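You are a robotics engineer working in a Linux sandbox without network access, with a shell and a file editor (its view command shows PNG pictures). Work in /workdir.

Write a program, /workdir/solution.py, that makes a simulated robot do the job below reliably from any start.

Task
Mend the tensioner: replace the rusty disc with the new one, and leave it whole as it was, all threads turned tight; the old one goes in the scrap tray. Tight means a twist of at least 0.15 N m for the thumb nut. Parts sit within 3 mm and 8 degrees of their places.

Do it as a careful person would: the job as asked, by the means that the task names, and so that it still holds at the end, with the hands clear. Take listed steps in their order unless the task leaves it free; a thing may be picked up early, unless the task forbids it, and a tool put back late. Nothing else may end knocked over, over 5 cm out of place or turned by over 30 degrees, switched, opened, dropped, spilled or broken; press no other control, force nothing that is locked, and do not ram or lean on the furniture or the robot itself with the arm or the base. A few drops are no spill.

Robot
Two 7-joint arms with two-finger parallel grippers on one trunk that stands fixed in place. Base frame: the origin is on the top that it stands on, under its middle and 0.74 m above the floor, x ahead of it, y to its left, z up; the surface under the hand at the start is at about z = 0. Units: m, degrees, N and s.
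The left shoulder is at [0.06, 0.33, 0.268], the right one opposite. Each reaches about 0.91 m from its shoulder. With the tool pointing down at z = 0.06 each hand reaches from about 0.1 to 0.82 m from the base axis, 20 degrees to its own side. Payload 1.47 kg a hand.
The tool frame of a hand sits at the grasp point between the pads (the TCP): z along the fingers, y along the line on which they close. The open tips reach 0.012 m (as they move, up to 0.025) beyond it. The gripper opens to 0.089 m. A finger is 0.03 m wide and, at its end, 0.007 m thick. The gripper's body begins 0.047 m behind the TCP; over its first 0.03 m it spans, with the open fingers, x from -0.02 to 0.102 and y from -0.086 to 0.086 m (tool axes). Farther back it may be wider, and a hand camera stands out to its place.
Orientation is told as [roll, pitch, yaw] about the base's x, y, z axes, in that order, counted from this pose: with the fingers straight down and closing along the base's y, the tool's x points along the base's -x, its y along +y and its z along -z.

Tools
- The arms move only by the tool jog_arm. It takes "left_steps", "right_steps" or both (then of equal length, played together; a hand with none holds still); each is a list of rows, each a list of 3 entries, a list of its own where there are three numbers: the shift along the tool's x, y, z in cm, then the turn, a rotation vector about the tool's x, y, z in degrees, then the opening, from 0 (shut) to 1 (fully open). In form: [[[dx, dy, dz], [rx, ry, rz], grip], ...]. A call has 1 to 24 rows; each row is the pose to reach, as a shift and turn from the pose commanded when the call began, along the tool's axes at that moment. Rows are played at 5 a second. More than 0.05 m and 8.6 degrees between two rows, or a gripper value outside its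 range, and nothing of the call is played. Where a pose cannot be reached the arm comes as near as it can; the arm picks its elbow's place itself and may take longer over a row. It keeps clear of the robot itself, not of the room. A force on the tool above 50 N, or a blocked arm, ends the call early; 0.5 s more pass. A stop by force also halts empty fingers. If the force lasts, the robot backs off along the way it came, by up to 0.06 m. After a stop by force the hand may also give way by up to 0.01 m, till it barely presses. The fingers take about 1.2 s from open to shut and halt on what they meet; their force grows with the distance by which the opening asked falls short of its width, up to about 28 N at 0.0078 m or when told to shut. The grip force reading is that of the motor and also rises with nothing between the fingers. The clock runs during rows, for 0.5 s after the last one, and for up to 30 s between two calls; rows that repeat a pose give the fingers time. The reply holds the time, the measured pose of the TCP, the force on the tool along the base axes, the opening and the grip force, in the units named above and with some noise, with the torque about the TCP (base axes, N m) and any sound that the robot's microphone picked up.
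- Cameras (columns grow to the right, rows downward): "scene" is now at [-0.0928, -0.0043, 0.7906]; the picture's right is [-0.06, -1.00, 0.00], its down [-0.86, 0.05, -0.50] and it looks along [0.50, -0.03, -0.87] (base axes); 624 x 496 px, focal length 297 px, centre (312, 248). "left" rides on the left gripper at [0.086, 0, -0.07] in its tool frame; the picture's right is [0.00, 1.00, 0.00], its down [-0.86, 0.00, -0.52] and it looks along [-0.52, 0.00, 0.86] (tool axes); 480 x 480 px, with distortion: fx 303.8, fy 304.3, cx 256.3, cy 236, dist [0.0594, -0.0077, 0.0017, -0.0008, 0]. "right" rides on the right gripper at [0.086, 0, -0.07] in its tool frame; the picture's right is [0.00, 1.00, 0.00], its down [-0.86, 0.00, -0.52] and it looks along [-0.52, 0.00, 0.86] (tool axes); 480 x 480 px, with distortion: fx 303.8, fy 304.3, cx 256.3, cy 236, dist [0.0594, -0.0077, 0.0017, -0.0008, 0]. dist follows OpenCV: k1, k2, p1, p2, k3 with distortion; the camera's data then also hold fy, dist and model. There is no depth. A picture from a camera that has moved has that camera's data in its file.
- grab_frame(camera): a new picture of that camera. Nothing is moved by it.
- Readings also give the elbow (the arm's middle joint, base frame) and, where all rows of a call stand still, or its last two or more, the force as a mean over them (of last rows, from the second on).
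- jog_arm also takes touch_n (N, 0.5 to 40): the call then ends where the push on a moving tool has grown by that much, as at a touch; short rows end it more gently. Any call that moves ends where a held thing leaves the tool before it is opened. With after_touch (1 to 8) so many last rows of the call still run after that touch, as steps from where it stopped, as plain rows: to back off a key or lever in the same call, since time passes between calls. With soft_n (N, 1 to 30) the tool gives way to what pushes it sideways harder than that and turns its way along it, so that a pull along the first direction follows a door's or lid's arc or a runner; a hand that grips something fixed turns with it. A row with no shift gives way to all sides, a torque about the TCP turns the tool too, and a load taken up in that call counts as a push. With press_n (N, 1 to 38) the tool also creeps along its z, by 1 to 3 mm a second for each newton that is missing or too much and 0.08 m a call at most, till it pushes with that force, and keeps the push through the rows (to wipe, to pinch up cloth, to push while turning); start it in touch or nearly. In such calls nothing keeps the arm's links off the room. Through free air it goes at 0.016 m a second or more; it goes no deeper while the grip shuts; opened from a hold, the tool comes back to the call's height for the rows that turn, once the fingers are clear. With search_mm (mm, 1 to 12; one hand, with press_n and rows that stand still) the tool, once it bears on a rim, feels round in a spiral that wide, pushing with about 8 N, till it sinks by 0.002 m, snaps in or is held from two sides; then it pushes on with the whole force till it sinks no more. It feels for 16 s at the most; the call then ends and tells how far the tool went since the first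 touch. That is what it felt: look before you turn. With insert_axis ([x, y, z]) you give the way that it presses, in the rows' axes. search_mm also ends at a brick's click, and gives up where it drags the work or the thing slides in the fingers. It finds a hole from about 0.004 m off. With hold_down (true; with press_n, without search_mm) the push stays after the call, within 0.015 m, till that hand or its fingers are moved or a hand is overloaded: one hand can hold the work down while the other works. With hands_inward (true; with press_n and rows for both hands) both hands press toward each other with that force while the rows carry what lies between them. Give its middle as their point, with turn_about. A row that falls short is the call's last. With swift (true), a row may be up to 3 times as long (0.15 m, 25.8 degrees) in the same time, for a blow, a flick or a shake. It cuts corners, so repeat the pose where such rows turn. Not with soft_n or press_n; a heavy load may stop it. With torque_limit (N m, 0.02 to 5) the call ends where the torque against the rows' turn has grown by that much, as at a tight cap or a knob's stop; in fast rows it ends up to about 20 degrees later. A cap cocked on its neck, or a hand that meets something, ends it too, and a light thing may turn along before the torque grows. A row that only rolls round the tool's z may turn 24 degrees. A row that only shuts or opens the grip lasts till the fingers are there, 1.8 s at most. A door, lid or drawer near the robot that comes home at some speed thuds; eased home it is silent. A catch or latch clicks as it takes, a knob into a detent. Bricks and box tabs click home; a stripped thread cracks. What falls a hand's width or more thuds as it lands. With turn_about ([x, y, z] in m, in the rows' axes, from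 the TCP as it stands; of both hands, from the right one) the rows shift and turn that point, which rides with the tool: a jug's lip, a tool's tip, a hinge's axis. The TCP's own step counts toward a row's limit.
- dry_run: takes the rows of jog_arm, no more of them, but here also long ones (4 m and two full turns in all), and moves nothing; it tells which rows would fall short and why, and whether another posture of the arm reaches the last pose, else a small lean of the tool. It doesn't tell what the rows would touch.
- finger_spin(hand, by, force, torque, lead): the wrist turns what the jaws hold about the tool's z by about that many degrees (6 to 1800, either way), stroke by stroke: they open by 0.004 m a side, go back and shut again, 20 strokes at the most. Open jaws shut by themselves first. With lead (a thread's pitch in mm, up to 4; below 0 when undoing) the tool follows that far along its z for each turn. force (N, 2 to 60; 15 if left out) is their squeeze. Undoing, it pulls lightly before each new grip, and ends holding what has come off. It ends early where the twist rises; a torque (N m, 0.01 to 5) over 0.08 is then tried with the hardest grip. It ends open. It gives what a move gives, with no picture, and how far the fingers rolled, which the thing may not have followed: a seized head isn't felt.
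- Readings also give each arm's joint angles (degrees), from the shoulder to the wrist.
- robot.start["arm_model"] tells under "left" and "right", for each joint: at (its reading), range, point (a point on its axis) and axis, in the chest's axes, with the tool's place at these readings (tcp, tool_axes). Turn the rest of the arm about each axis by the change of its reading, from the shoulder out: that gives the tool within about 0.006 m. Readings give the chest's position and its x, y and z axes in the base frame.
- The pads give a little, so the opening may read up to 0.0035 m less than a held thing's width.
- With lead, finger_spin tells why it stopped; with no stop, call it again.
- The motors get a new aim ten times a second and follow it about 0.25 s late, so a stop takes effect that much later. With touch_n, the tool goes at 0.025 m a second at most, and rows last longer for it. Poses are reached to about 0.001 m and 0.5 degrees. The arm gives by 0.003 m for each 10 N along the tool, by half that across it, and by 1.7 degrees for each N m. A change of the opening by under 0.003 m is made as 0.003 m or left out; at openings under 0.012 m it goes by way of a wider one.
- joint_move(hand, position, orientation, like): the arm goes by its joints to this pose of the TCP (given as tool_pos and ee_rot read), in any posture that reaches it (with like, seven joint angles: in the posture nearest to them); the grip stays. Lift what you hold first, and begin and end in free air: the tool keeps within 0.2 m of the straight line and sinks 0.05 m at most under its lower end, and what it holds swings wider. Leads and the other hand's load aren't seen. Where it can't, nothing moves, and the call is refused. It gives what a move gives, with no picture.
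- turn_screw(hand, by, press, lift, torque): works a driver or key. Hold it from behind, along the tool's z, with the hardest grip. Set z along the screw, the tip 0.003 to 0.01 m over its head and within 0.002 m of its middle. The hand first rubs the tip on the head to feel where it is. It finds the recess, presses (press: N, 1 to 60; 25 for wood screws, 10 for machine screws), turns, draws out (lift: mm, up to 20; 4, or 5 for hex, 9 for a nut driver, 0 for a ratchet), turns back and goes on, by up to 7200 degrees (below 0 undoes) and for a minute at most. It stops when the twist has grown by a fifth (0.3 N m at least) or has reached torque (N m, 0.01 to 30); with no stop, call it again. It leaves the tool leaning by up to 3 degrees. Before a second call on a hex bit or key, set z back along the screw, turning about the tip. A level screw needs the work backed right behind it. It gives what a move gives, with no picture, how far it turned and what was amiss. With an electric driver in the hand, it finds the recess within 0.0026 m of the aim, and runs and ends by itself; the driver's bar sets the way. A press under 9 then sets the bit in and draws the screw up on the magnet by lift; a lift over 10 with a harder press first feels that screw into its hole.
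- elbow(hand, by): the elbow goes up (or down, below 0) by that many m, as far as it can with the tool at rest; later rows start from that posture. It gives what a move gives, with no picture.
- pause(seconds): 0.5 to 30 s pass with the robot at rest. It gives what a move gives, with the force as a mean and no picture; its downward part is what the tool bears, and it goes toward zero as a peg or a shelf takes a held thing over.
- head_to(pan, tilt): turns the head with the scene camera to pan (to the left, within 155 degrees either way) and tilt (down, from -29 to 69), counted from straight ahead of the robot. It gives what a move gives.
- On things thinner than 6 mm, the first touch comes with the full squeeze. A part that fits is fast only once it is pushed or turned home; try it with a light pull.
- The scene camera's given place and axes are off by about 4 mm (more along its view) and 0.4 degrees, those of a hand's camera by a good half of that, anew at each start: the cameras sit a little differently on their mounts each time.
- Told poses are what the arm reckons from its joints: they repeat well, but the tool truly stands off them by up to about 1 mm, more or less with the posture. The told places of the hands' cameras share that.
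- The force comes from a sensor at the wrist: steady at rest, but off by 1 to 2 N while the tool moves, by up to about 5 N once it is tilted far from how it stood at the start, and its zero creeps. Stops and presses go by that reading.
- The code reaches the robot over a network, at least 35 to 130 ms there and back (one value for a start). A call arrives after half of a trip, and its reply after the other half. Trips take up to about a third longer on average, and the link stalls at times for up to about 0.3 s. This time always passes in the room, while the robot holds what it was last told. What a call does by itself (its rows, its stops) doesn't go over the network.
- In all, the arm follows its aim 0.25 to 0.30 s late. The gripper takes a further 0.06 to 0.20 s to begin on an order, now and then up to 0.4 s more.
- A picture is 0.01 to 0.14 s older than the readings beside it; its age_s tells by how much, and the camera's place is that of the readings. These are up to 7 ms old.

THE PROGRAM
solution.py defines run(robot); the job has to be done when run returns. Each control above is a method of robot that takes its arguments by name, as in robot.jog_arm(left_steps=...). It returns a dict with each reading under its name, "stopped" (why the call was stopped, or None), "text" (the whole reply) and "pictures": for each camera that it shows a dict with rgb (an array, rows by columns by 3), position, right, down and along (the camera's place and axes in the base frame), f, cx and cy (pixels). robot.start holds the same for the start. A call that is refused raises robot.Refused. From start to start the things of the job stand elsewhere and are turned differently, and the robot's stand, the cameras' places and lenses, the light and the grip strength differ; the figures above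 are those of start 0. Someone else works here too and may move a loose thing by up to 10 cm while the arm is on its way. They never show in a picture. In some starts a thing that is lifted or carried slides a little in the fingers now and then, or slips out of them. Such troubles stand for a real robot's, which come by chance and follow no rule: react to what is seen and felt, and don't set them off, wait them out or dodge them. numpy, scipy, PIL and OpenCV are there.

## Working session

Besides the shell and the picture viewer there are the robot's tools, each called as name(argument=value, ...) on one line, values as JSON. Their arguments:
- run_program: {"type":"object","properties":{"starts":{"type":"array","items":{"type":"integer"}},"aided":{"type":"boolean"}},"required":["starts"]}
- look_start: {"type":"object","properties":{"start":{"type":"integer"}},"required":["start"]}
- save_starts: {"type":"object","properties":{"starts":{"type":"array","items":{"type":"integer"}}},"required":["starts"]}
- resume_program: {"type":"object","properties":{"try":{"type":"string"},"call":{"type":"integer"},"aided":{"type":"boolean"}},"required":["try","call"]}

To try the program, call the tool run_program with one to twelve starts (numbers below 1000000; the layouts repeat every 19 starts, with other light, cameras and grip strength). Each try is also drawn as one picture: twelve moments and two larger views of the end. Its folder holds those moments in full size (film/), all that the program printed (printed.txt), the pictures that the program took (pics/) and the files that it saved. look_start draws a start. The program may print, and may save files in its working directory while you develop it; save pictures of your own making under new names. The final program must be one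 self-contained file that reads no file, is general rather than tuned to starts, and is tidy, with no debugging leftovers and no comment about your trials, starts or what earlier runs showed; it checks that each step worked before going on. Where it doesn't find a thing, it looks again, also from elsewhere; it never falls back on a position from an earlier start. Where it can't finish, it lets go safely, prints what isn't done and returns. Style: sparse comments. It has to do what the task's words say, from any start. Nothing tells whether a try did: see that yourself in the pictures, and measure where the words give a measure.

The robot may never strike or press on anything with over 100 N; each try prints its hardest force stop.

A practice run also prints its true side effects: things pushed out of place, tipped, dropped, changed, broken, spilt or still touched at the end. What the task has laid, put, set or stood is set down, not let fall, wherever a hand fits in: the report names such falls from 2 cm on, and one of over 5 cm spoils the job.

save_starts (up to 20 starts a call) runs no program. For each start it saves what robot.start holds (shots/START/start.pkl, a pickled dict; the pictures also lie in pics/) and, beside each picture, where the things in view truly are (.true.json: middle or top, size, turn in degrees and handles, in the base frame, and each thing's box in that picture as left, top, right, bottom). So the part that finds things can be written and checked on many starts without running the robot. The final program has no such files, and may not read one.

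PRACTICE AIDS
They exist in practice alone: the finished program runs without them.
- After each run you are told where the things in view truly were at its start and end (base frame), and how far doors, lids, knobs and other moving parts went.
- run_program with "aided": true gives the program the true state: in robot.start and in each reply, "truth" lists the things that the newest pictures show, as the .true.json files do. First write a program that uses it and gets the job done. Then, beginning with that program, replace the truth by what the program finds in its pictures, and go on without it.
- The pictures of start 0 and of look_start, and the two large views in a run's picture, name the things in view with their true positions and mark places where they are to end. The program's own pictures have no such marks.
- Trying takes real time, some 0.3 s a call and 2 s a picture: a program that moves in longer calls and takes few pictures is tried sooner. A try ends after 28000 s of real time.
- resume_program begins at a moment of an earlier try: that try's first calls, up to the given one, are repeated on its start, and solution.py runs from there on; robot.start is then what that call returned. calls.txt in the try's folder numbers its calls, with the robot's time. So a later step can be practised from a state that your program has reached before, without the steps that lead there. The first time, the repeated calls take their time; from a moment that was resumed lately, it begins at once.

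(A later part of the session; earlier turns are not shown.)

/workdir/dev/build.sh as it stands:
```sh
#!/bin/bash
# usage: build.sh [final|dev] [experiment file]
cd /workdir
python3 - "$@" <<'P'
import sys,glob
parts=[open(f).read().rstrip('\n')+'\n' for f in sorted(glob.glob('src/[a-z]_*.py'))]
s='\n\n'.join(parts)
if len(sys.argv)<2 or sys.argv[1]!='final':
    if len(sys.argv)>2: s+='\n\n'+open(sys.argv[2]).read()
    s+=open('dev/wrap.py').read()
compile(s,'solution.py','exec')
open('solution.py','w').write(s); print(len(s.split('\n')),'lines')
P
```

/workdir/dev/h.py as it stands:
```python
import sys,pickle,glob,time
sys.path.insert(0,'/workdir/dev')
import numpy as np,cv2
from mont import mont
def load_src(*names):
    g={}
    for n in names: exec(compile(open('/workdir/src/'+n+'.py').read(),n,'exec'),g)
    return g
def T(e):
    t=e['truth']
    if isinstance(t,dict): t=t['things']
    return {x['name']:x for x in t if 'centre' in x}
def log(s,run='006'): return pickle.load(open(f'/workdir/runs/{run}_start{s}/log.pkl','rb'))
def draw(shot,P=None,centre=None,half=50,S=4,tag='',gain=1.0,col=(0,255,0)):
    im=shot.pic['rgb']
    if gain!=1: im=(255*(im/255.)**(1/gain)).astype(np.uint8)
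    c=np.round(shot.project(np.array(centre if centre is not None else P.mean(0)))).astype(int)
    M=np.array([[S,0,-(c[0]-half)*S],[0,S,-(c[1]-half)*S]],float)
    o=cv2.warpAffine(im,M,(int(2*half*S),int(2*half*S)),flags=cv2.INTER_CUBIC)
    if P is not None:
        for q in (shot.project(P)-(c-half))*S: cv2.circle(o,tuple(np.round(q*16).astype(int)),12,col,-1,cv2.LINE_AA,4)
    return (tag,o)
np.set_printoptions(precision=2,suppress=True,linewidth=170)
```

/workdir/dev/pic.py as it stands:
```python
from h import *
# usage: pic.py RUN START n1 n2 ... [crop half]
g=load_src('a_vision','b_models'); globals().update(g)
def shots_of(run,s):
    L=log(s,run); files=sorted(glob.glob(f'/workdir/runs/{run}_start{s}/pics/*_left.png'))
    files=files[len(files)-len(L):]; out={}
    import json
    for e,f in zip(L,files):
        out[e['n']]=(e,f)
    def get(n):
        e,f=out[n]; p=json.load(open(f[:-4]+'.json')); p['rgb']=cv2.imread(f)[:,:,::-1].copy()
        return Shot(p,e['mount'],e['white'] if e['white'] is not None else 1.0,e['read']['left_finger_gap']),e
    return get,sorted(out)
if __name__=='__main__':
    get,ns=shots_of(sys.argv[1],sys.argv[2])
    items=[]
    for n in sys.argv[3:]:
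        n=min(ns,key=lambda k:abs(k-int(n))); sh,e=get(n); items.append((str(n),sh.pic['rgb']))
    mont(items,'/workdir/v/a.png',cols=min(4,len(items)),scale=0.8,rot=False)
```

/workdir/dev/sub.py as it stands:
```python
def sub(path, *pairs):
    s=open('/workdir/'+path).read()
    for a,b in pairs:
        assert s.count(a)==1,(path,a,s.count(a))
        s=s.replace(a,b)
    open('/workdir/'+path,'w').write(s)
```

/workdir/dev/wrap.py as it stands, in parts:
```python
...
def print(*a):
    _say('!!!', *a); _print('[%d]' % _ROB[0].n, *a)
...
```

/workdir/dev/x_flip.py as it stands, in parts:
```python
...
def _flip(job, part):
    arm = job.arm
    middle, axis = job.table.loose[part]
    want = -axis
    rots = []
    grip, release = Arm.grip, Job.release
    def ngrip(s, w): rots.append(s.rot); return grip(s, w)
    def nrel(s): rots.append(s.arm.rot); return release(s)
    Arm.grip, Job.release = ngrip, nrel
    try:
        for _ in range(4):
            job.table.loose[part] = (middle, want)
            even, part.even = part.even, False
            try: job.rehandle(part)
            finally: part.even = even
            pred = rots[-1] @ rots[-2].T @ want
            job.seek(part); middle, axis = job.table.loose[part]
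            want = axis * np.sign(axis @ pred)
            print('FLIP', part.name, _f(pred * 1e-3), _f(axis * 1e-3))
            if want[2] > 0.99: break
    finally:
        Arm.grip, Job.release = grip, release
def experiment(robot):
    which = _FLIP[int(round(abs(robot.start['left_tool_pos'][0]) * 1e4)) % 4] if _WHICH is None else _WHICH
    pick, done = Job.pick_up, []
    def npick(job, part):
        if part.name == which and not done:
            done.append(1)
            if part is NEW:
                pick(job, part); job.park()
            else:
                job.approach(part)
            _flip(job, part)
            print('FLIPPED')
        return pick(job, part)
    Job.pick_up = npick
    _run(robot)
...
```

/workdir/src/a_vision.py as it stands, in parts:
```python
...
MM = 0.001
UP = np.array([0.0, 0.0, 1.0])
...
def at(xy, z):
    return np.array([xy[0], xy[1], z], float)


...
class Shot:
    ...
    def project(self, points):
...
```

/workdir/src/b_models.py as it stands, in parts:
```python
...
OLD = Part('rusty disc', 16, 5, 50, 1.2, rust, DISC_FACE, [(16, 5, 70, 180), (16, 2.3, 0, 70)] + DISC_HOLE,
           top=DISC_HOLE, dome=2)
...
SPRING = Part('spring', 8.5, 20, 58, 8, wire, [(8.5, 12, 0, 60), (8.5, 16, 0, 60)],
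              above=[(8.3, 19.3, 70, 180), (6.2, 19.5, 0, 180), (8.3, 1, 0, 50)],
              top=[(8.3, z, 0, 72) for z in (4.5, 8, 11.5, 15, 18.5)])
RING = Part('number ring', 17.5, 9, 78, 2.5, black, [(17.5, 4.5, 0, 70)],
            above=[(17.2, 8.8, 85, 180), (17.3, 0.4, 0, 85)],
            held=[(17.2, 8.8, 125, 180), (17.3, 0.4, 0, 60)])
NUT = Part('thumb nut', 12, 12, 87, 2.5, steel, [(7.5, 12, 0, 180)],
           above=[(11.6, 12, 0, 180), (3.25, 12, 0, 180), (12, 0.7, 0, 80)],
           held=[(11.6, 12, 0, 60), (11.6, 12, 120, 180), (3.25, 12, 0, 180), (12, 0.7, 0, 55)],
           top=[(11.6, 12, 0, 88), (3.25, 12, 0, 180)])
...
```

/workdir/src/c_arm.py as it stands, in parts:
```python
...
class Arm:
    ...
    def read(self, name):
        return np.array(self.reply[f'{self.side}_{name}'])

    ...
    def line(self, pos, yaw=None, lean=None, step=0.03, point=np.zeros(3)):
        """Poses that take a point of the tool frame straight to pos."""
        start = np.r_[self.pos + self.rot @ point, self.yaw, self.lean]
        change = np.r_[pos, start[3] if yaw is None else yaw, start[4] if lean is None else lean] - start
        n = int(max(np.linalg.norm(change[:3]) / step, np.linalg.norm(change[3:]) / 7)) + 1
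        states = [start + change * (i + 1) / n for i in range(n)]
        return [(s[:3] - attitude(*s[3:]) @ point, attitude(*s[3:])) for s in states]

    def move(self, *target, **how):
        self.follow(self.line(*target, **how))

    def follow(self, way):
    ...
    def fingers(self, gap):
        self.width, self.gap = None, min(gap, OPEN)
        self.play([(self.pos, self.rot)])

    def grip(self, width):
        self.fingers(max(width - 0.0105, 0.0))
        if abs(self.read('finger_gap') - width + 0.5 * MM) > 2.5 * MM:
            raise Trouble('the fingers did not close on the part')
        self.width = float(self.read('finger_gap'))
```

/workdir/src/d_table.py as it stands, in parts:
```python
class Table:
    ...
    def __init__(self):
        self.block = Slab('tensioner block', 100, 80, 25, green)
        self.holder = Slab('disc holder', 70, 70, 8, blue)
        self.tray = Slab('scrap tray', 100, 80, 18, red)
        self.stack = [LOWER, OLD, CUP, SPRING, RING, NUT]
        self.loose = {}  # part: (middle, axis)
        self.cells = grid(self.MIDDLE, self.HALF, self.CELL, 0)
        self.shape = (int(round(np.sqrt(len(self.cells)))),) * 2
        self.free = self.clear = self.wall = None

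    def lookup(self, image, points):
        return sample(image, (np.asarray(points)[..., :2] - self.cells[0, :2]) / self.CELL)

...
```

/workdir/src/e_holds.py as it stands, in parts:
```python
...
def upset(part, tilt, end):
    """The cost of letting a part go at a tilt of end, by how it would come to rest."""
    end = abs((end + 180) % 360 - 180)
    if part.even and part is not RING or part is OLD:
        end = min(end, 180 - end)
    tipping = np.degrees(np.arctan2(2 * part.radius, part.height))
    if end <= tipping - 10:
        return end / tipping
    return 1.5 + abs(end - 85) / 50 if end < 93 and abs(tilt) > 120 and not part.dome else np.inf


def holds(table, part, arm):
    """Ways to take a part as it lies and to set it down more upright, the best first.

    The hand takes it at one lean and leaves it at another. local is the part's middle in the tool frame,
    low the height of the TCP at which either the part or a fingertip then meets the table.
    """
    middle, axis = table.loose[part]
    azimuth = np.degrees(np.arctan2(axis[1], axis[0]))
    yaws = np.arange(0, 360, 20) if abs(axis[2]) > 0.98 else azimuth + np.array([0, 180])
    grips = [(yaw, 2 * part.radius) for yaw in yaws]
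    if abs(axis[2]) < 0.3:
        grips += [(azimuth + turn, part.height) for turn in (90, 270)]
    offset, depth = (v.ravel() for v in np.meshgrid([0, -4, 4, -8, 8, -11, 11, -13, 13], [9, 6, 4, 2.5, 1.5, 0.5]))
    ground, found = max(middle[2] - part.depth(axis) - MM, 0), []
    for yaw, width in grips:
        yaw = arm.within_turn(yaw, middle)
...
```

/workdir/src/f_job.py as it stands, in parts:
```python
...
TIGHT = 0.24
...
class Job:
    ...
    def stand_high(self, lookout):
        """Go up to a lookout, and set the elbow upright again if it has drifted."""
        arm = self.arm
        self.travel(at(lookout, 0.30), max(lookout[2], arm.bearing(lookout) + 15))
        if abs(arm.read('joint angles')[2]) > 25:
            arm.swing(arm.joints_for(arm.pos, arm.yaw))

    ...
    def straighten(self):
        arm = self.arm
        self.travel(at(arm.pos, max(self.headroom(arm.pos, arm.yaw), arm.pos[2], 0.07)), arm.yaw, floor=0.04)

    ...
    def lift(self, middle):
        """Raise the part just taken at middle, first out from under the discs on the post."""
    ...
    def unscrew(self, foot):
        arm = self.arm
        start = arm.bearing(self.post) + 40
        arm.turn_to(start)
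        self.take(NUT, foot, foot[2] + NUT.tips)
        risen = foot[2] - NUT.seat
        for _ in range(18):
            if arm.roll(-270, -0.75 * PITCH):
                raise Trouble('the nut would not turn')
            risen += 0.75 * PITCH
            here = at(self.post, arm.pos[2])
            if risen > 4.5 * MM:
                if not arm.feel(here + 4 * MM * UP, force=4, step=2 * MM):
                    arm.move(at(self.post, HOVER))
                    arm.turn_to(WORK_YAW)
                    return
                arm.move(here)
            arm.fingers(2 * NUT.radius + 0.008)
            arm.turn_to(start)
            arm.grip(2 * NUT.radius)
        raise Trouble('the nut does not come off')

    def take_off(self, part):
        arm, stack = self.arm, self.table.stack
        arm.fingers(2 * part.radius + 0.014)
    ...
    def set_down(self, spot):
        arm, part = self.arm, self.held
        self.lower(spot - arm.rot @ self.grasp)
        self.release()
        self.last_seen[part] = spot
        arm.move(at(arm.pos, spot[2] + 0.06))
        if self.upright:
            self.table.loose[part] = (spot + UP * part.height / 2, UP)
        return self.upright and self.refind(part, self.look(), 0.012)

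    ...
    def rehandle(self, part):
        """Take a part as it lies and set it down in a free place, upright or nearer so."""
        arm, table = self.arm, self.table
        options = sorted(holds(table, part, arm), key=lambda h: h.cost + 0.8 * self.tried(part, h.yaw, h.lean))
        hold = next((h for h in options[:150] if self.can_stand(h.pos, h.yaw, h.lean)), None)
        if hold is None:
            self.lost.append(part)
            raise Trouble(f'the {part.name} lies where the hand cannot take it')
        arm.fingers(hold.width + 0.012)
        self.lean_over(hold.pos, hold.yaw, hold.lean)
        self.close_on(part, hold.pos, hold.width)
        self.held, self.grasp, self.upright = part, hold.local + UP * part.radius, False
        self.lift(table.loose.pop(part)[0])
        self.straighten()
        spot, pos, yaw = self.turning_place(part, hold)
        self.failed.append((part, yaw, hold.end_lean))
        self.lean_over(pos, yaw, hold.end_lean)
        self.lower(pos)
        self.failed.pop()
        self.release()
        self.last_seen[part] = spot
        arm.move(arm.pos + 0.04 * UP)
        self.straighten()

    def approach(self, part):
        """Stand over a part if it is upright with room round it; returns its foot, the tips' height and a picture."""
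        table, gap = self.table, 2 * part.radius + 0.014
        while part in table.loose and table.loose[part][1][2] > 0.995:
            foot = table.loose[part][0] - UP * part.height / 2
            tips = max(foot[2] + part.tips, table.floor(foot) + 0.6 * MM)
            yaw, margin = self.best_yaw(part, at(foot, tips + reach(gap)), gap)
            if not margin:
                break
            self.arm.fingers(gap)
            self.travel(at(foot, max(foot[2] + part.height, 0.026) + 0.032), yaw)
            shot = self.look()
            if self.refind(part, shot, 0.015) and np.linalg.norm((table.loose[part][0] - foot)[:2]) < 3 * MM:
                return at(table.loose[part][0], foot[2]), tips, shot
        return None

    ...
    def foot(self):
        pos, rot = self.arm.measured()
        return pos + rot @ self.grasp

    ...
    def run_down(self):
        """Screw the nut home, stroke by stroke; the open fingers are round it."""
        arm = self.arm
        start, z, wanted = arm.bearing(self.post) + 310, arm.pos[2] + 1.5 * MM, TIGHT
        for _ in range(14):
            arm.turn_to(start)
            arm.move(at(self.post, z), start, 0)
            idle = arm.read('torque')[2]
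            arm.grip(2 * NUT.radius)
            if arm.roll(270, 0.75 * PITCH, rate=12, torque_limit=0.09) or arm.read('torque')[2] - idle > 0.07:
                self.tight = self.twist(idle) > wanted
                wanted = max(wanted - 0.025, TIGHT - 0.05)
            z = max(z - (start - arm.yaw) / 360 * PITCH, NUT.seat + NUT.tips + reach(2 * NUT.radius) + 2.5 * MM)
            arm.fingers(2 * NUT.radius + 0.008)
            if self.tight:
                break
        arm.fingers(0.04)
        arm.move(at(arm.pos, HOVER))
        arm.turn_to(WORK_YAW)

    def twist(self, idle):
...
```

```bash
cd /workdir/dev && cat > /tmp/c.py <<'E'
import sys; sys.path.insert(0,'/workdir/dev')
from pic import *
get,ns=shots_of('023','2')
ims=[]
for n in (182,291,296,330):
    sh,e=get(n)
    c=[x for x in e['truth'] if x['name']=='thumb nut'][0]
    u,v=sh.project(np.array(c['centre'])).astype(int)
    im=sh.pic['rgb'][max(v-55,0):v+55,u-55:u+55]
    ims.append(cv2.resize(im,(385,385),interpolation=cv2.INTER_CUBIC)); print(n,c['tilt'])
cv2.imwrite('/workdir/v/a.png',np.hstack(ims)[:,:,::-1])
E
python3 /tmp/c.py
```

```text
182 0
291 180
296 180Traceback (most recent call last):
  File "/tmp/c.py", line 7, in <module>
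    c=[x for x in e['truth'] if x['name']=='thumb nut'][0]
      ~~~~~~~~~~~~~~~~~~~~~~~~~~~~~~~~~~~~~~~~~~~~~~~~~^^^
IndexError: list index out of range
```

View /workdir/v/a.png

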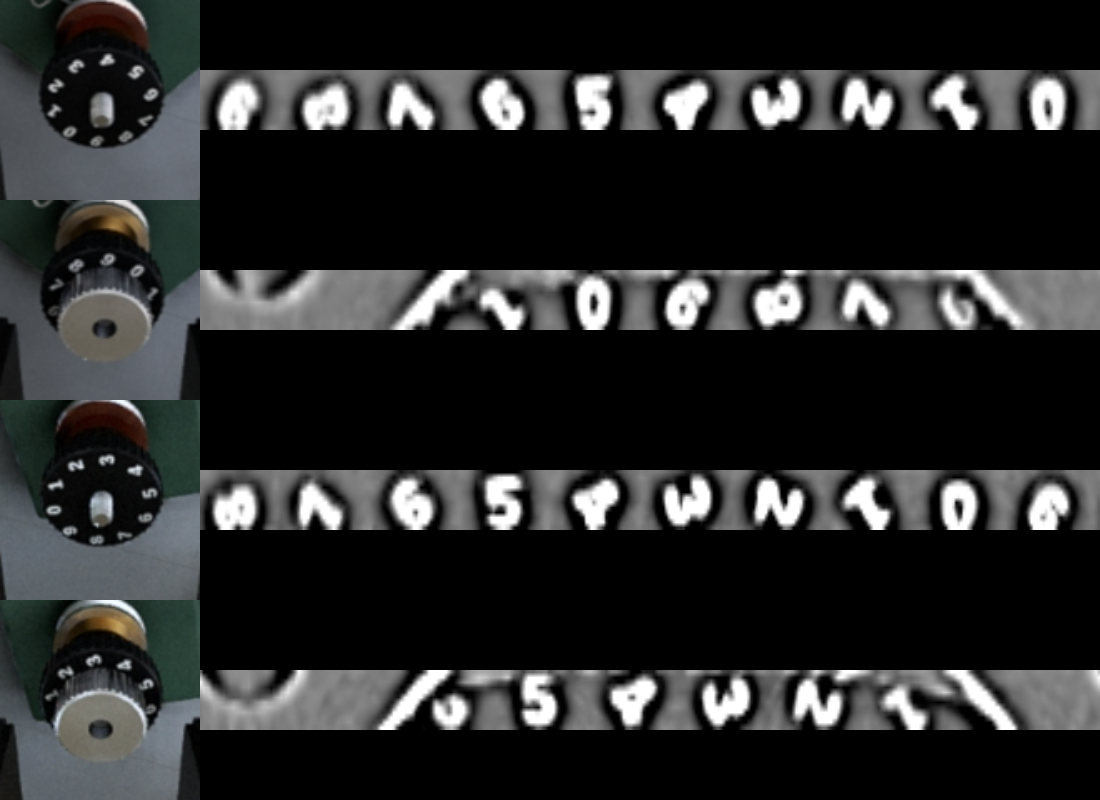

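```bash
cd /workdir/dev && sed -i 's/(182,291,296,330)/(182,291,296)/' /tmp/c.py && python3 /tmp/c.py; cd ..; grep -h "slide_on<" runs/021_start6[2-9]/trace.txt | awk '$0~/ 1[12][0-9]\.[0-9]\]/' | cut -c1-160 | tail -30
```

```text
182 0
291 180
296 180
241 434.5 slide_on<put_on<experiment [313.6  56.5 119.7] [-0.1, 0.0, -97.2] F [-0.3, -0.3, 0.3] T 0.0 g 0.0224 q3 8 q7 128 stopped in row 6: touch; =line
182 296.5 slide_on<put_on<experiment [302.7  64.3 120.1] [-0.1, -0.2, -97.6] F [-2.6, -1.6, 1.0] T 0.01 g 0.0224 q3 65 q7 105 stopped in row 6: touch; =line
178 293.3 slide_on<put_on<experiment [312.4 127.9 119.6] [0.0, 0.0, -89.1] F [-0.2, 0.2, 0.3] T 0.0 g 0.0223 q3 61 q7 98 stopped in row 6: touch; =line
179 293.8 slide_on<put_on<experiment [315.8  76.1 121.6] [0.1, -0.1, -94.6] F [-0.4, 0.5, 0.3] T -0.01 g 0.0223 q3 58 q7 110 stopped in row 5: touch; =line
180 294.9 slide_on<put_on<experiment [315.7  76.2 121.5] [0.1, -0.1, -94.6] F [-0.5, 0.6, 0.3] T -0.01 g 0.0223 q3 58 q7 110 stopped in row 3: touch; =line
181 302.1 press<slide_on<put_on [314.8  76.3 119.5] [-0.1, 0.0, -94.6] F [1.2, 0.4, -0.2] T -0.03 g 0.0223 q3 58 q7 111 went: [-0.0009, 0.0001, -0.0023] | stopp
175 291.7 slide_on<put_on<experiment [336.   33.2 122.7] [0.1, 0.0, -97.2] F [0.2, 0.1, -0.1] T 0.01 g 0.0224 q3 38 q7 127 stopped in row 5: touch; =line
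176 292.7 slide_on<put_on<experiment [336.   33.2 122.8] [0.1, 0.0, -97.2] F [0.5, 0.2, -0.1] T 0.0 g 0.0224 q3 38 q7 127 stopped in row 2: touch; =line
177 301.5 press<slide_on<put_on [335.1  33.5 120.2] [0.0, -0.8, -97.7] F [3.2, -2.1, -1.5] T 0.02 g 0.0224 q3 37 q7 125 went: [-0.0011, 0.0002, -0.0022] | stopp
183 302.7 slide_on<put_on<experiment [298.   53.5 124.8] [0.1, -0.2, -99.5] F [0.6, -1.2, 0.2] T 0.0 g 0.0224 q3 65 q7 106 stopped in row 3: touch; =line
184 303.9 slide_on<put_on<experiment [298.3  53.2 123.9] [0.1, -0.2, -99.4] F [0.2, -0.9, -0.1] T 0.0 g 0.0224 q3 65 q7 106 stopped in row 3: touch; =line
185 310.3 press<slide_on<put_on [297.8  52.2 122.4] [0.0, 0.3, -99.1] F [0.7, 0.2, 0.7] T 0.0 g 0.0224 q3 66 q7 107 went: [-0.0007, -0.0006, -0.0001] | stopped 
209 352.0 press<slide_on<put_on [298.3  52.  119.7] [-0.2, -0.1, -100.0] F [-0.7, -1.3, 0.5] T 0.01 g 0.0224 q3 64 q7 108 went: [-0.0005, -0.0004, -0.0022] | st
180 303.9 slide_on<put_on<experiment [264.4  69.1 119.7] [-0.1, 0.2, -101.9] F [0.4, -0.8, 0.5] T 0.0 g 0.0224 q3 67 q7 93 stopped in row 6: touch; =line
```

View /workdir/v/a.png

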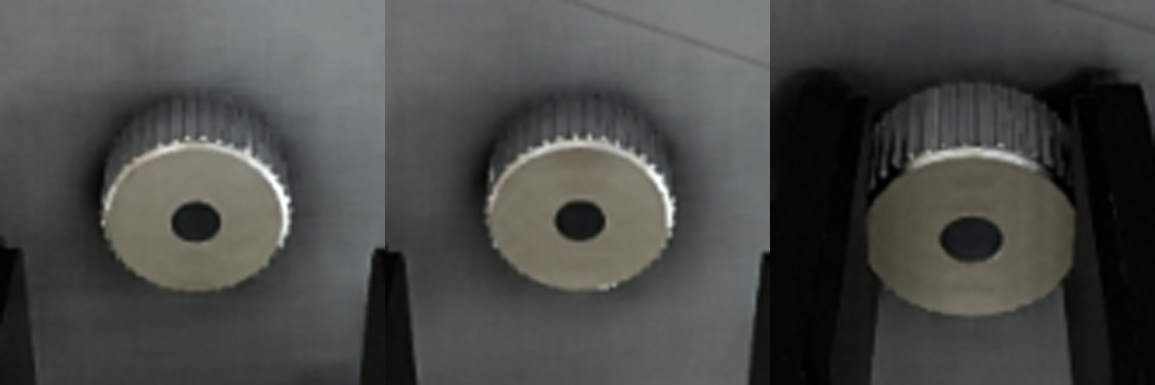

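```bash
cd /workdir && cat > /tmp/ed.py <<'E'
import sys; sys.path.insert(0,'/workdir/dev')
from sub import sub
sub('src/d_table.py',
 ("        self.loose = {}  # part: (middle, axis)\n","        self.loose = {}  # part: (middle, axis)\n        self.nut_axis = UP\n"),
 ("    def lookup(self, image, points):","""    def lying(self, part):
        \"\"\"A loose part's middle and axis. The nut threads one way up only, but both its ends look alike.\"\"\"
        middle, axis = self.loose[part]
        return middle, -axis if part is NUT and axis @ self.nut_axis < 0 else axis

    def lookup(self, image, points):"""))
sub('src/e_holds.py',
 ("    if part.even and part is not RING or part is OLD:","    if part in (SPRING, OLD):"),
 ("    middle, axis = table.loose[part]\n","    middle, axis = table.lying(part)\n"))
sub('src/f_job.py',
 ("""        self.lift(table.loose.pop(part)[0])
        self.straighten()
""","""        axis = arm.rot.T @ table.lying(part)[1]
        self.lift(table.loose.pop(part)[0])
        self.straighten()
"""),
 ("""        self.last_seen[part] = spot
        arm.move(arm.pos + 0.04 * UP)
""","""        self.last_seen[part] = spot
        if part is NUT:
            table.nut_axis = arm.rot @ axis
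        arm.move(arm.pos + 0.04 * UP)
"""),
 ("        while part in table.loose and table.loose[part][1][2] > 0.995:","        while part in table.loose and table.lying(part)[1][2] > 0.995:"),
 ("""                arm.grip(2 * NUT.radius)
            arm.follow(arm.line(at(self.post, self.foot()[2] - 1.2""","""                arm.grip(2 * NUT.radius)
            if self.foot()[2] < NUT.seat + 3.3 * MM:  # upside down, it slides past the thread
                self.table.nut_axis = -UP
                break
            arm.follow(arm.line(at(self.post, self.foot()[2] - 1.2"""),
 ("""        arm = self.arm
        start = arm.yaw
        for attempt in range(3):""","""        arm = self.arm
        start, self.table.nut_axis = arm.yaw, UP
        for attempt in range(3):"""),
 ("""            if self.tight:
                break
        arm.fingers(0.04)
""","""            if self.tight:
                break
        if wanted == TIGHT:  # it spins freely
            self.askew, self.table.nut_axis = True, -UP
        arm.fingers(0.04)
"""))
E
python3 /tmp/ed.py
python3 - <<'E'
import re
s=open('/workdir/dev/x_flip.py').read()
s=s.replace("""            job.table.loose[part] = (middle, want)
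            even, part.even = part.even, False
            try: job.rehandle(part)
            finally: part.even = even
""","""            job.table.loose[part] = (middle, want); job.table.nut_axis = want if part is NUT else UP
            job.rehandle(part)
""").replace("""            print('FLIPPED')""","""            job.table.nut_axis = UP
            print('FLIPPED')""")
open('/workdir/dev/x_flip.py','w').write(s)
E
bash dev/build.sh dev dev/x_flip.py
```

```text
1576 lines
```

run_program(starts=[1,2,3], aided=true)

```text
start 1: the program ran to its end; ended at 825 s after 451 calls; force stops 0; side effects: none; picture: runs/024_start1/film.png
truly, at the start (base frame, m): tensioner block middle [0.179, 0.044, 0.048], turned -75.0 degrees; new disc middle [0.316, 0.081, 0.019], turned -63.0 degrees; number ring middle [0.179, 0.044, 0.082], turned -75.0 degrees; thumb nut middle [0.179, 0.044, 0.093], turned -75.0 degrees; scrap tray top [0.298, -0.033, 0.004], turned -90.0 degrees; tensioner leaflet middle [0.599, 0.138, 0.133], turned -86.0 degrees; parts board middle [0.358, 0.257, 0.013], turned 0.0 degrees; short frame clamp middle [0.438, 0.412, 0.007], turned -102.0 degrees; scrap tray middle [0.298, -0.033, 0.009], turned -90.0 degrees; long frame clamp middle [0.298, 0.412, 0.007], turned -2.0 degrees; spare disc holder middle [0.316, 0.081, 0.013], turned -63.0 degrees; patchwork strip middle [0.453, 0.587, 0.027], turned -90.0 degrees; border frame middle [0.313, 0.587, 0.018], turned -90.0 degrees
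truly, at the end (base frame, m): tensioner block middle [0.179, 0.044, 0.048], turned -75.0 degrees; new disc middle [0.18, 0.044, 0.052], turned -62.0 degrees; spring cup middle [0.179, 0.044, 0.059], turned -76.0 degrees; number ring middle [0.179, 0.045, 0.082], turned -76.0 degrees; thumb nut middle [0.179, 0.044, 0.093], turned -73.0 degrees; rusty disc middle [0.3, -0.032, 0.007], turned -86.0 degrees; scrap tray top [0.298, -0.033, 0.004], turned -90.0 degrees; spare disc holder middle [0.316, 0.081, 0.013], turned -63.0 degrees; scrap tray middle [0.298, -0.033, 0.009], turned -90.0 degrees; tensioner leaflet middle [0.599, 0.138, 0.133], turned -86.0 degrees; parts board middle [0.358, 0.257, 0.013], turned 0.0 degrees
[240] FLIP thumb nut [-1.   0.2 -0. ] [-1.   0.3  0. ]
[271] FLIP thumb nut [-0.2 -0.2  1. ] [0. 0. 1.]
[271] FLIPPED
[287] T: Trouble the thumb nut does not go on the post
END 824.6 True tight True scrapped True

start 2: the program ran to its end; ended at 787 s after 492 calls; force stops 0; side effects: none; picture: runs/024_start2/film.png
truly, at the start (base frame, m): tensioner block middle [0.396, 0.058, 0.048], turned -61.0 degrees; new disc middle [0.447, -0.103, 0.019], turned -93.0 degrees; spring cup middle [0.395, 0.058, 0.059], turned -61.0 degrees; number ring middle [0.395, 0.058, 0.082], turned -61.0 degrees; thumb nut middle [0.396, 0.058, 0.093], turned -61.0 degrees; rusty disc middle [0.395, 0.058, 0.053], turned -61.0 degrees; scrap tray top [0.298, -0.083, 0.004], turned -90.0 degrees; parts board middle [0.358, 0.207, 0.013], turned 0.0 degrees; spare disc holder middle [0.447, -0.103, 0.013], turned -93.0 degrees; short frame clamp middle [0.438, 0.362, 0.007], turned -102.0 degrees; scrap tray middle [0.298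, -0.083, 0.009], turned -90.0 degrees; tensioner leaflet middle [0.618, 0.008, 0.133], turned -87.0 degrees; long frame clamp middle [0.298, 0.362, 0.007], turned -2.0 degrees; patchwork strip middle [0.453, 0.537, 0.027], turned -90.0 degrees; border frame middle [0.313, 0.537, 0.018], turned -90.0 degrees
truly, at the end (base frame, m): tensioner block middle [0.395, 0.058, 0.048], turned -61.0 degrees; number ring middle [0.395, 0.059, 0.082], turned -61.0 degrees; thumb nut middle [0.395, 0.058, 0.093], turned -105.0 degrees; rusty disc middle [0.298, -0.081, 0.007], turned -71.0 degrees; scrap tray top [0.298, -0.083, 0.004], turned -90.0 degrees; scrap tray middle [0.298, -0.083, 0.009], turned -90.0 degrees; spare disc holder middle [0.447, -0.103, 0.013], turned -93.0 degrees; tensioner leaflet middle [0.618, 0.008, 0.133], turned -87.0 degrees; parts board middle [0.358, 0.207, 0.013], turned 0.0 degrees
[277] FLIP thumb nut [ 1. -0. -0.] [ 1. -0.  0.]
[311] FLIP thumb nut [0.2 0.1 1. ] [0. 0. 1.]
[311] FLIPPED
[327] T: Trouble the thumb nut does not go on the post
END 786.6 True tight True scrapped True

start 3: the program ran to its end; ended at 776 s after 454 calls; force stops 0; side effects: none; picture: runs/024_start3/film.png
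truly, at the start (base frame, m): tensioner block middle [0.328, 0.053, 0.048], turned -122.0 degrees; new disc middle [0.368, -0.12, 0.019], turned -80.0 degrees; spring cup middle [0.328, 0.053, 0.059], turned -122.0 degrees; number ring middle [0.328, 0.053, 0.082], turned -122.0 degrees; thumb nut middle [0.328, 0.053, 0.093], turned -122.0 degrees; rusty disc middle [0.328, 0.053, 0.053], turned -122.0 degrees; scrap tray top [0.248, -0.083, 0.004], turned -90.0 degrees; parts board middle [0.308, 0.207, 0.013], turned 0.0 degrees; tensioner leaflet middle [0.566, -0.018, 0.133], turned -87.0 degrees; spare disc holder middle [0.368, -0.12, 0.013], turned -80.0 degrees; short frame clamp middle [0.388, 0.362, 0.007], turned -102.0 degrees; scrap tray middle [0.248, -0.083, 0.009], turned -90.0 degrees; long frame clamp middle [0.248, 0.362, 0.007], turned -2.0 degrees; patchwork strip middle [0.403, 0.537, 0.027], turned -90.0 degrees
truly, at the end (base frame, m): tensioner block middle [0.328, 0.052, 0.048], turned -122.0 degrees; new disc middle [0.328, 0.052, 0.052], turned -88.0 degrees; spring cup middle [0.328, 0.052, 0.059], turned -121.0 degrees; tension spring middle [0.327, 0.053, 0.068], turned -122.0 degrees; number ring middle [0.328, 0.053, 0.082], turned -122.0 degrees; thumb nut middle [0.328, 0.052, 0.093], turned -16.0 degrees; rusty disc middle [0.249, -0.084, 0.007], turned -131.0 degrees; scrap tray top [0.248, -0.083, 0.004], turned -90.0 degrees; tensioner leaflet middle [0.566, -0.018, 0.133], turned -87.0 degrees; scrap tray middle [0.248, -0.083, 0.009], turned -90.0 degrees; spare disc holder middle [0.368, -0.12, 0.013], turned -80.0 degrees; parts board middle [0.308, 0.207, 0.013], turned 0.0 degrees
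[237] FLIP thumb nut [ 0.7 -0.7 -0. ] [-0.8  0.7  0. ]
[272] FLIP thumb nut [0.1 0.2 1. ] [0. 0. 1.]
[272] FLIPPED
[288] T: Trouble the thumb nut does not go on the post
END 775.8 True tight True scrapped True
```

```bash
cd /workdir && sed -i "s/^_WHICH = .*/_WHICH = None/; s/^_FLIP = .*/_FLIP = {0: 'new disc', 1: 'spring cup', 2: 'new disc', 3: 'number ring', 4: 'spring cup'}/; s/\* 1e4)) % 4\]/* 1e4)) % 5]/" dev/x_flip.py && bash dev/build.sh dev dev/x_flip.py
```

```text
1576 lines
```

run_program(starts=[4,5,6,7,8,9], aided=true)

```text
start 4: the program ran to its end; ended at 736 s after 442 calls; force stops 0; side effects: none; picture: runs/025_start4/film.png
truly, at the start (base frame, m): tensioner block middle [0.344, 0.1, 0.048], turned -120.0 degrees; new disc middle [0.404, -0.091, 0.019], turned -56.0 degrees; number ring middle [0.344, 0.1, 0.082], turned -120.0 degrees; thumb nut middle [0.344, 0.1, 0.093], turned -120.0 degrees; scrap tray top [0.298, -0.033, 0.004], turned -90.0 degrees; spare disc holder middle [0.404, -0.091, 0.013], turned -56.0 degrees; short frame clamp middle [0.438, 0.412, 0.007], turned -102.0 degrees; parts board middle [0.358, 0.257, 0.013], turned 0.0 degrees; tensioner leaflet middle [0.622, 0.14, 0.133], turned -90.0 degrees; long frame clamp middle [0.298, 0.412, 0.007], turned -2.0 degrees; scrap tray middle [0.298, -0.033, 0.009], turned -90.0 degrees; patchwork strip middle [0.453, 0.587, 0.027], turned -90.0 degrees; border frame middle [0.313, 0.587, 0.018], turned -90.0 degrees
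truly, at the end (base frame, m): tensioner block middle [0.344, 0.1, 0.048], turned -120.0 degrees; new disc middle [0.344, 0.1, 0.052], turned -55.0 degrees; spring cup middle [0.344, 0.1, 0.059], turned -116.0 degrees; tension spring middle [0.344, 0.099, 0.068], turned -116.0 degrees; number ring middle [0.344, 0.1, 0.082], turned -104.0 degrees; thumb nut middle [0.344, 0.1, 0.093], turned -113.0 degrees; rusty disc middle [0.299, -0.032, 0.007], turned -129.0 degrees; scrap tray top [0.298, -0.033, 0.004], turned -90.0 degrees; scrap tray middle [0.298, -0.033, 0.009], turned -90.0 degrees; spare disc holder middle [0.404, -0.091, 0.013], turned -56.0 degrees; tensioner leaflet middle [0.622, 0.14, 0.133], turned -90.0 degrees; parts board middle [0.358, 0.257, 0.013], turned 0.0 degrees
[96] T: Trouble the part slipped from the fingers
[212] FLIP number ring [ 0.1 -1.  -0. ] [-0. -0. -1.]
[223] T: Trouble the fingers met something beside the number ring
[251] T: Trouble the fingers met something beside the number ring
END 735.7 True tight True scrapped True

start 5: the program ran to its end; ended at 691 s after 435 calls; force stops 0; side effects: none; picture: runs/025_start5/film.png
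truly, at the start (base frame, m): tensioner block middle [0.313, 0.057, 0.048], turned -93.0 degrees; new disc middle [0.358, -0.127, 0.019], turned -84.0 degrees; spring cup middle [0.313, 0.057, 0.059], turned -93.0 degrees; number ring middle [0.313, 0.057, 0.082], turned -93.0 degrees; thumb nut middle [0.313, 0.057, 0.093], turned -93.0 degrees; rusty disc middle [0.313, 0.057, 0.053], turned -93.0 degrees; scrap tray top [0.248, -0.083, 0.004], turned -90.0 degrees; tensioner leaflet middle [0.55, 0.059, 0.133], turned -91.0 degrees; spare disc holder middle [0.358, -0.127, 0.013], turned -84.0 degrees; parts board middle [0.308, 0.207, 0.013], turned 0.0 degrees; scrap tray middle [0.248, -0.083, 0.009], turned -90.0 degrees; short frame clamp middle [0.388, 0.362, 0.007], turned -102.0 degrees; long frame clamp middle [0.248, 0.362, 0.007], turned -2.0 degrees; patchwork strip middle [0.403, 0.537, 0.027], turned -90.0 degrees
truly, at the end (base frame, m): tensioner block middle [0.313, 0.057, 0.048], turned -93.0 degrees; new disc middle [0.314, 0.057, 0.053], turned -85.0 degrees; spring cup middle [0.314, 0.057, 0.06], turned -161.0 degrees; tension spring middle [0.186, -0.2, 0.01], turned 59.0 degrees; number ring middle [0.398, -0.024, 0.005], turned -87.0 degrees; thumb nut middle [0.226, 0.068, 0.006], turned -48.0 degrees; rusty disc middle [0.248, -0.082, 0.007], turned -103.0 degrees; scrap tray top [0.248, -0.083, 0.004], turned -90.0 degrees; scrap tray middle [0.248, -0.083, 0.009], turned -90.0 degrees; spare disc holder middle [0.358, -0.127, 0.013], turned -84.0 degrees; tensioner leaflet middle [0.55, 0.059, 0.133], turned -91.0 degrees; parts board middle [0.308, 0.207, 0.013], turned 0.0 degrees
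[182] FLIP spring cup [ 0.7 -0.7 -0. ] [0. 0. 1.]
[222] FLIP spring cup [ 0.7 -0.7 -0. ] [0. 0. 1.]
[262] FLIP spring cup [ 0.7 -0.7 -0. ] [0. 0. 1.]
[282] T: Trouble the part slipped from the fingers
[410] T: Trouble the arm fell short
[412] T: Trouble the arm fell short
[414] T: Trouble the arm fell short
[416] T: Trouble the arm fell short
[418] T: Trouble the arm fell short
[420] T: Trouble the arm fell short
[422] T: Trouble the arm fell short
[424] T: Trouble the arm fell short
[426] T: Trouble the arm fell short
[428] T: Trouble the arm fell short
[430] T: Trouble the arm fell short
[432] T: Trouble the arm fell short
[433] T: Trouble the arm fell short
[435] Not done: the spring is not fitted; the number ring is not fitted; the thumb nut is not fitted; the thumb nut has not been tightened. Last trouble: the arm fell short.
END 691.2 False tight False scrapped True

start 6: the program ran to its end; ended at 997 s after 647 calls; force stops 1, the hardest at 50 N; side effects: none; picture: runs/025_start6/film.png
truly, at the start (base frame, m): tensioner block middle [0.303, 0.065, 0.048], turned -112.0 degrees; new disc middle [0.365, -0.103, 0.019], turned -127.0 degrees; spring cup middle [0.303, 0.065, 0.059], turned -112.0 degrees; number ring middle [0.303, 0.065, 0.082], turned -112.0 degrees; thumb nut middle [0.303, 0.065, 0.093], turned -112.0 degrees; rusty disc middle [0.303, 0.065, 0.053], turned -112.0 degrees; scrap tray top [0.248, -0.083, 0.004], turned -90.0 degrees; tensioner leaflet middle [0.569, -0.027, 0.133], turned -92.0 degrees; spare disc holder middle [0.365, -0.103, 0.013], turned -127.0 degrees; scrap tray middle [0.248, -0.083, 0.009], turned -90.0 degrees; parts board middle [0.308, 0.207, 0.013], turned 0.0 degrees; short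 frame clamp middle [0.388, 0.362, 0.007], turned -102.0 degrees; long frame clamp middle [0.248, 0.362, 0.007], turned -2.0 degrees; patchwork strip middle [0.403, 0.537, 0.027], turned -90.0 degrees
truly, at the end (base frame, m): tensioner block middle [0.303, 0.065, 0.048], turned -112.0 degrees; new disc middle [0.303, 0.065, 0.053], turned -127.0 degrees; spring cup middle [0.36, -0.254, 0.005], turned -81.0 degrees; tension spring middle [0.279, -0.195, 0.008], turned -32.0 degrees; number ring middle [0.402, 0.024, 0.005], turned -112.0 degrees; thumb nut middle [0.22, 0.094, 0.006], turned -92.0 degrees; rusty disc middle [0.247, -0.082, 0.007], turned -123.0 degrees; scrap tray top [0.248, -0.083, 0.004], turned -90.0 degrees; tensioner leaflet middle [0.569, -0.027, 0.133], turned -92.0 degrees; spare disc holder middle [0.365, -0.103, 0.012], turned -127.0 degrees; scrap tray middle [0.248, -0.083, 0.009], turned -90.0 degrees; parts board middle [0.308, 0.207, 0.013], turned 0.0 degrees
[193] FLIP spring cup [-0.6 -0.8 -0. ] [0.7 0.7 0. ]
[238] FLIP spring cup [-0.6  0.2  0.8] [-0.  0. -1.]
[238] FLIPPED
[273] T: Trouble stopped in row 12 (left hand): the force on the tool passed its limit at 50 N (the readings are from after the stop); the commanded pose is now the measured one
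[430] T: Trouble the spring cup is not to be found
[537] T: Trouble the spring cup is not to be found
[644] T: Trouble the spring cup is not to be found
[647] Not done: the spring cup is not fitted; the spring is not fitted; the number ring is not fitted; the thumb nut is not fitted; the thumb nut has not been tightened. Last trouble: the spring cup is not to be found.
END 997.4 False tight False scrapped True

start 7: the program ran to its end; ended at 227 s after 137 calls; force stops 0; side effects: none; picture: runs/025_start7/film.png
truly, at the start (base frame, m): tensioner block middle [0.313, 0.128, 0.048], turned -56.0 degrees; new disc middle [0.387, -0.003, 0.019], turned -112.0 degrees; spring cup middle [0.313, 0.128, 0.059], turned -56.0 degrees; number ring middle [0.313, 0.128, 0.082], turned -56.0 degrees; thumb nut middle [0.313, 0.128, 0.093], turned -56.0 degrees; rusty disc middle [0.313, 0.128, 0.053], turned -56.0 degrees; scrap tray top [0.248, -0.033, 0.004], turned -90.0 degrees; short frame clamp middle [0.388, 0.412, 0.007], turned -102.0 degrees; tensioner leaflet middle [0.569, 0.118, 0.133], turned -90.0 degrees; parts board middle [0.308, 0.257, 0.013], turned 0.0 degrees; spare disc holder middle [0.387, -0.003, 0.013], turned -112.0 degrees; long frame clamp middle [0.248, 0.412, 0.007], turned -2.0 degrees; patchwork strip middle [0.403, 0.587, 0.027], turned -90.0 degrees; scrap tray middle [0.248, -0.033, 0.009], turned -90.0 degrees; border frame middle [0.263, 0.587, 0.018], turned -90.0 degrees
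truly, at the end (base frame, m): tensioner block middle [0.313, 0.128, 0.048], turned -56.0 degrees; new disc middle [0.386, -0.002, 0.019], turned -112.0 degrees; spring cup middle [0.42, 0.086, 0.005], turned -56.0 degrees; tension spring middle [0.42, 0.086, 0.013], turned -56.0 degrees; number ring middle [0.196, 0.142, 0.005], turned -56.0 degrees; thumb nut middle [0.229, 0.088, 0.006], turned -48.0 degrees; rusty disc middle [0.248, -0.034, 0.007], turned -66.0 degrees; scrap tray top [0.248, -0.033, 0.004], turned -90.0 degrees; spare disc holder middle [0.387, -0.003, 0.013], turned -112.0 degrees; scrap tray middle [0.248, -0.033, 0.009], turned -90.0 degrees; tensioner leaflet middle [0.569, 0.118, 0.133], turned -90.0 degrees; parts board middle [0.308, 0.257, 0.013], turned 0.0 degrees; short frame clamp middle [0.388, 0.412, 0.007], turned -102.0 degrees
[133] T: Trouble there is no bare place on the table
[134] T: Trouble there is no bare place on the table
[134] T: Trouble there is no bare place on the table
[134] T: Trouble there is no bare place on the table
[134] T: Trouble there is no bare place on the table
[134] T: Trouble there is no bare place on the table
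[134] T: Trouble there is no bare place on the table
[134] T: Trouble there is no bare place on the table
[134] T: Trouble there is no bare place on the table
[134] T: Trouble there is no bare place on the table
[134] T: Trouble there is no bare place on the table
[134] T: Trouble there is no bare place on the table
[134] T: Trouble there is no bare place on the table
[134] T: Trouble there is no bare place on the table
[137] Not done: the new disc is not fitted; the spring cup is not fitted; the spring is not fitted; the number ring is not fitted; the thumb nut is not fitted; the thumb nut has not been tightened. Last trouble: there is no bare place on the table.
END 226.7 False tight False scrapped True

start 8: the program ran to its end; ended at 228 s after 131 calls; force stops 0; side effects: none; picture: runs/025_start8/film.png
truly, at the start (base frame, m): tensioner block middle [0.315, 0.077, 0.048], turned -125.0 degrees; new disc middle [0.332, -0.051, 0.019], turned -74.0 degrees; spring cup middle [0.315, 0.077, 0.059], turned -125.0 degrees; number ring middle [0.315, 0.077, 0.082], turned -125.0 degrees; thumb nut middle [0.315, 0.077, 0.093], turned -125.0 degrees; rusty disc middle [0.315, 0.077, 0.053], turned -125.0 degrees; scrap tray top [0.198, -0.083, 0.004], turned -90.0 degrees; tensioner leaflet middle [0.519, 0.043, 0.133], turned -88.0 degrees; spare disc holder middle [0.332, -0.051, 0.013], turned -74.0 degrees; short frame clamp middle [0.338, 0.362, 0.007], turned -102.0 degrees; parts board middle [0.258, 0.207, 0.013], turned 0.0 degrees; scrap tray middle [0.198, -0.083, 0.009], turned -90.0 degrees; long frame clamp middle [0.198, 0.362, 0.007], turned -2.0 degrees; patchwork strip middle [0.353, 0.537, 0.027], turned -90.0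 degrees; border frame middle [0.213, 0.537, 0.018], turned -90.0 degrees
truly, at the end (base frame, m): tensioner block middle [0.315, 0.077, 0.048], turned -125.0 degrees; new disc middle [0.331, -0.052, 0.019], turned -74.0 degrees; spring cup middle [0.172, 0.064, 0.005], turned -125.0 degrees; tension spring middle [0.172, 0.064, 0.013], turned -125.0 degrees; number ring middle [0.222, 0.019, 0.005], turned -122.0 degrees; thumb nut middle [0.218, 0.098, 0.006], turned -2.0 degrees; rusty disc middle [0.197, -0.082, 0.007], turned -135.0 degrees; scrap tray top [0.198, -0.083, 0.004], turned -90.0 degrees; spare disc holder middle [0.332, -0.051, 0.013], turned -74.0 degrees; scrap tray middle [0.198, -0.083, 0.009], turned -90.0 degrees; tensioner leaflet middle [0.519, 0.043, 0.133], turned -88.0 degrees; parts board middle [0.258, 0.207, 0.013], turned 0.0 degrees; short frame clamp middle [0.338, 0.362, 0.007], turned -102.0 degrees
[127] T: Trouble there is no bare place on the table
[128] T: Trouble there is no bare place on the table
[128] T: Trouble there is no bare place on the table
[128] T: Trouble there is no bare place on the table
[128] T: Trouble there is no bare place on the table
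[128] T: Trouble there is no bare place on the table
[128] T: Trouble there is no bare place on the table
[128] T: Trouble there is no bare place on the table
[128] T: Trouble there is no bare place on the table
[128] T: Trouble there is no bare place on the table
[128] T: Trouble there is no bare place on the table
[128] T: Trouble there is no bare place on the table
[128] T: Trouble there is no bare place on the table
[128] T: Trouble there is no bare place on the table
[131] Not done: the new disc is not fitted; the spring cup is not fitted; the spring is not fitted; the number ring is not fitted; the thumb nut is not fitted; the thumb nut has not been tightened. Last trouble: there is no bare place on the table.
END 227.8 False tight False scrapped True

start 9: the program ran to its end; ended at 1086 s after 580 calls; force stops 0; side effects: none; picture: runs/025_start9/film.png
truly, at the start (base frame, m): tensioner block middle [0.335, 0.034, 0.048], turned -127.0 degrees; new disc middle [0.419, -0.115, 0.019], turned -113.0 degrees; spring cup middle [0.335, 0.034, 0.059], turned -127.0 degrees; number ring middle [0.335, 0.034, 0.082], turned -127.0 degrees; thumb nut middle [0.335, 0.034, 0.093], turned -127.0 degrees; rusty disc middle [0.335, 0.034, 0.053], turned -127.0 degrees; scrap tray top [0.298, -0.133, 0.004], turned -90.0 degrees; parts board middle [0.358, 0.157, 0.013], turned 0.0 degrees; short frame clamp middle [0.438, 0.312, 0.007], turned -102.0 degrees; scrap tray middle [0.298, -0.133, 0.009], turned -90.0 degrees; tensioner leaflet middle [0.592, 0.0, 0.133], turned -91.0 degrees; spare disc holder middle [0.419, -0.115, 0.013], turned -113.0 degrees; long frame clamp middle [0.298, 0.312, 0.007], turned -2.0 degrees; patchwork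 strip middle [0.453, 0.487, 0.027], turned -90.0 degrees; border frame middle [0.313, 0.487, 0.018], turned -90.0 degrees
truly, at the end (base frame, m): tensioner block middle [0.335, 0.034, 0.048], turned -128.0 degrees; new disc middle [0.335, 0.034, 0.052], turned -116.0 degrees; spring cup middle [0.335, 0.034, 0.059], turned 94.0 degrees; tension spring middle [0.335, 0.034, 0.068], turned 0.0 degrees; number ring middle [0.335, 0.034, 0.082], turned -129.0 degrees; thumb nut middle [0.335, 0.034, 0.093], turned -129.0 degrees; rusty disc middle [0.297, -0.132, 0.007], turned -131.0 degrees; scrap tray top [0.298, -0.133, 0.004], turned -90.0 degrees; parts board middle [0.358, 0.157, 0.013], turned 0.0 degrees; tensioner leaflet middle [0.592, 0.0, 0.133], turned -91.0 degrees; spare disc holder middle [0.419, -0.115, 0.013], turned -113.0 degrees; scrap tray middle [0.298, -0.133, 0.009], turned -90.0 degrees; long frame clamp middle [0.298, 0.312, 0.007], turned -2.0 degrees; short frame clamp middle [0.438, 0.312, 0.007], turned -102.0 degrees
[169] FLIP spring cup [ 1.  0. -0.] [0. 0. 1.]
[208] FLIP spring cup [ 0.  0. -1.] [0. 0. 1.]
[251] FLIP spring cup [ 0.7 -0.7 -0. ] [0. 0. 1.]
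[294] FLIP spring cup [ 0.7 -0.7 -0. ] [-0.7  0.7  0. ]
[294] FLIPPED
END 1085.6 True tight True scrapped True
```

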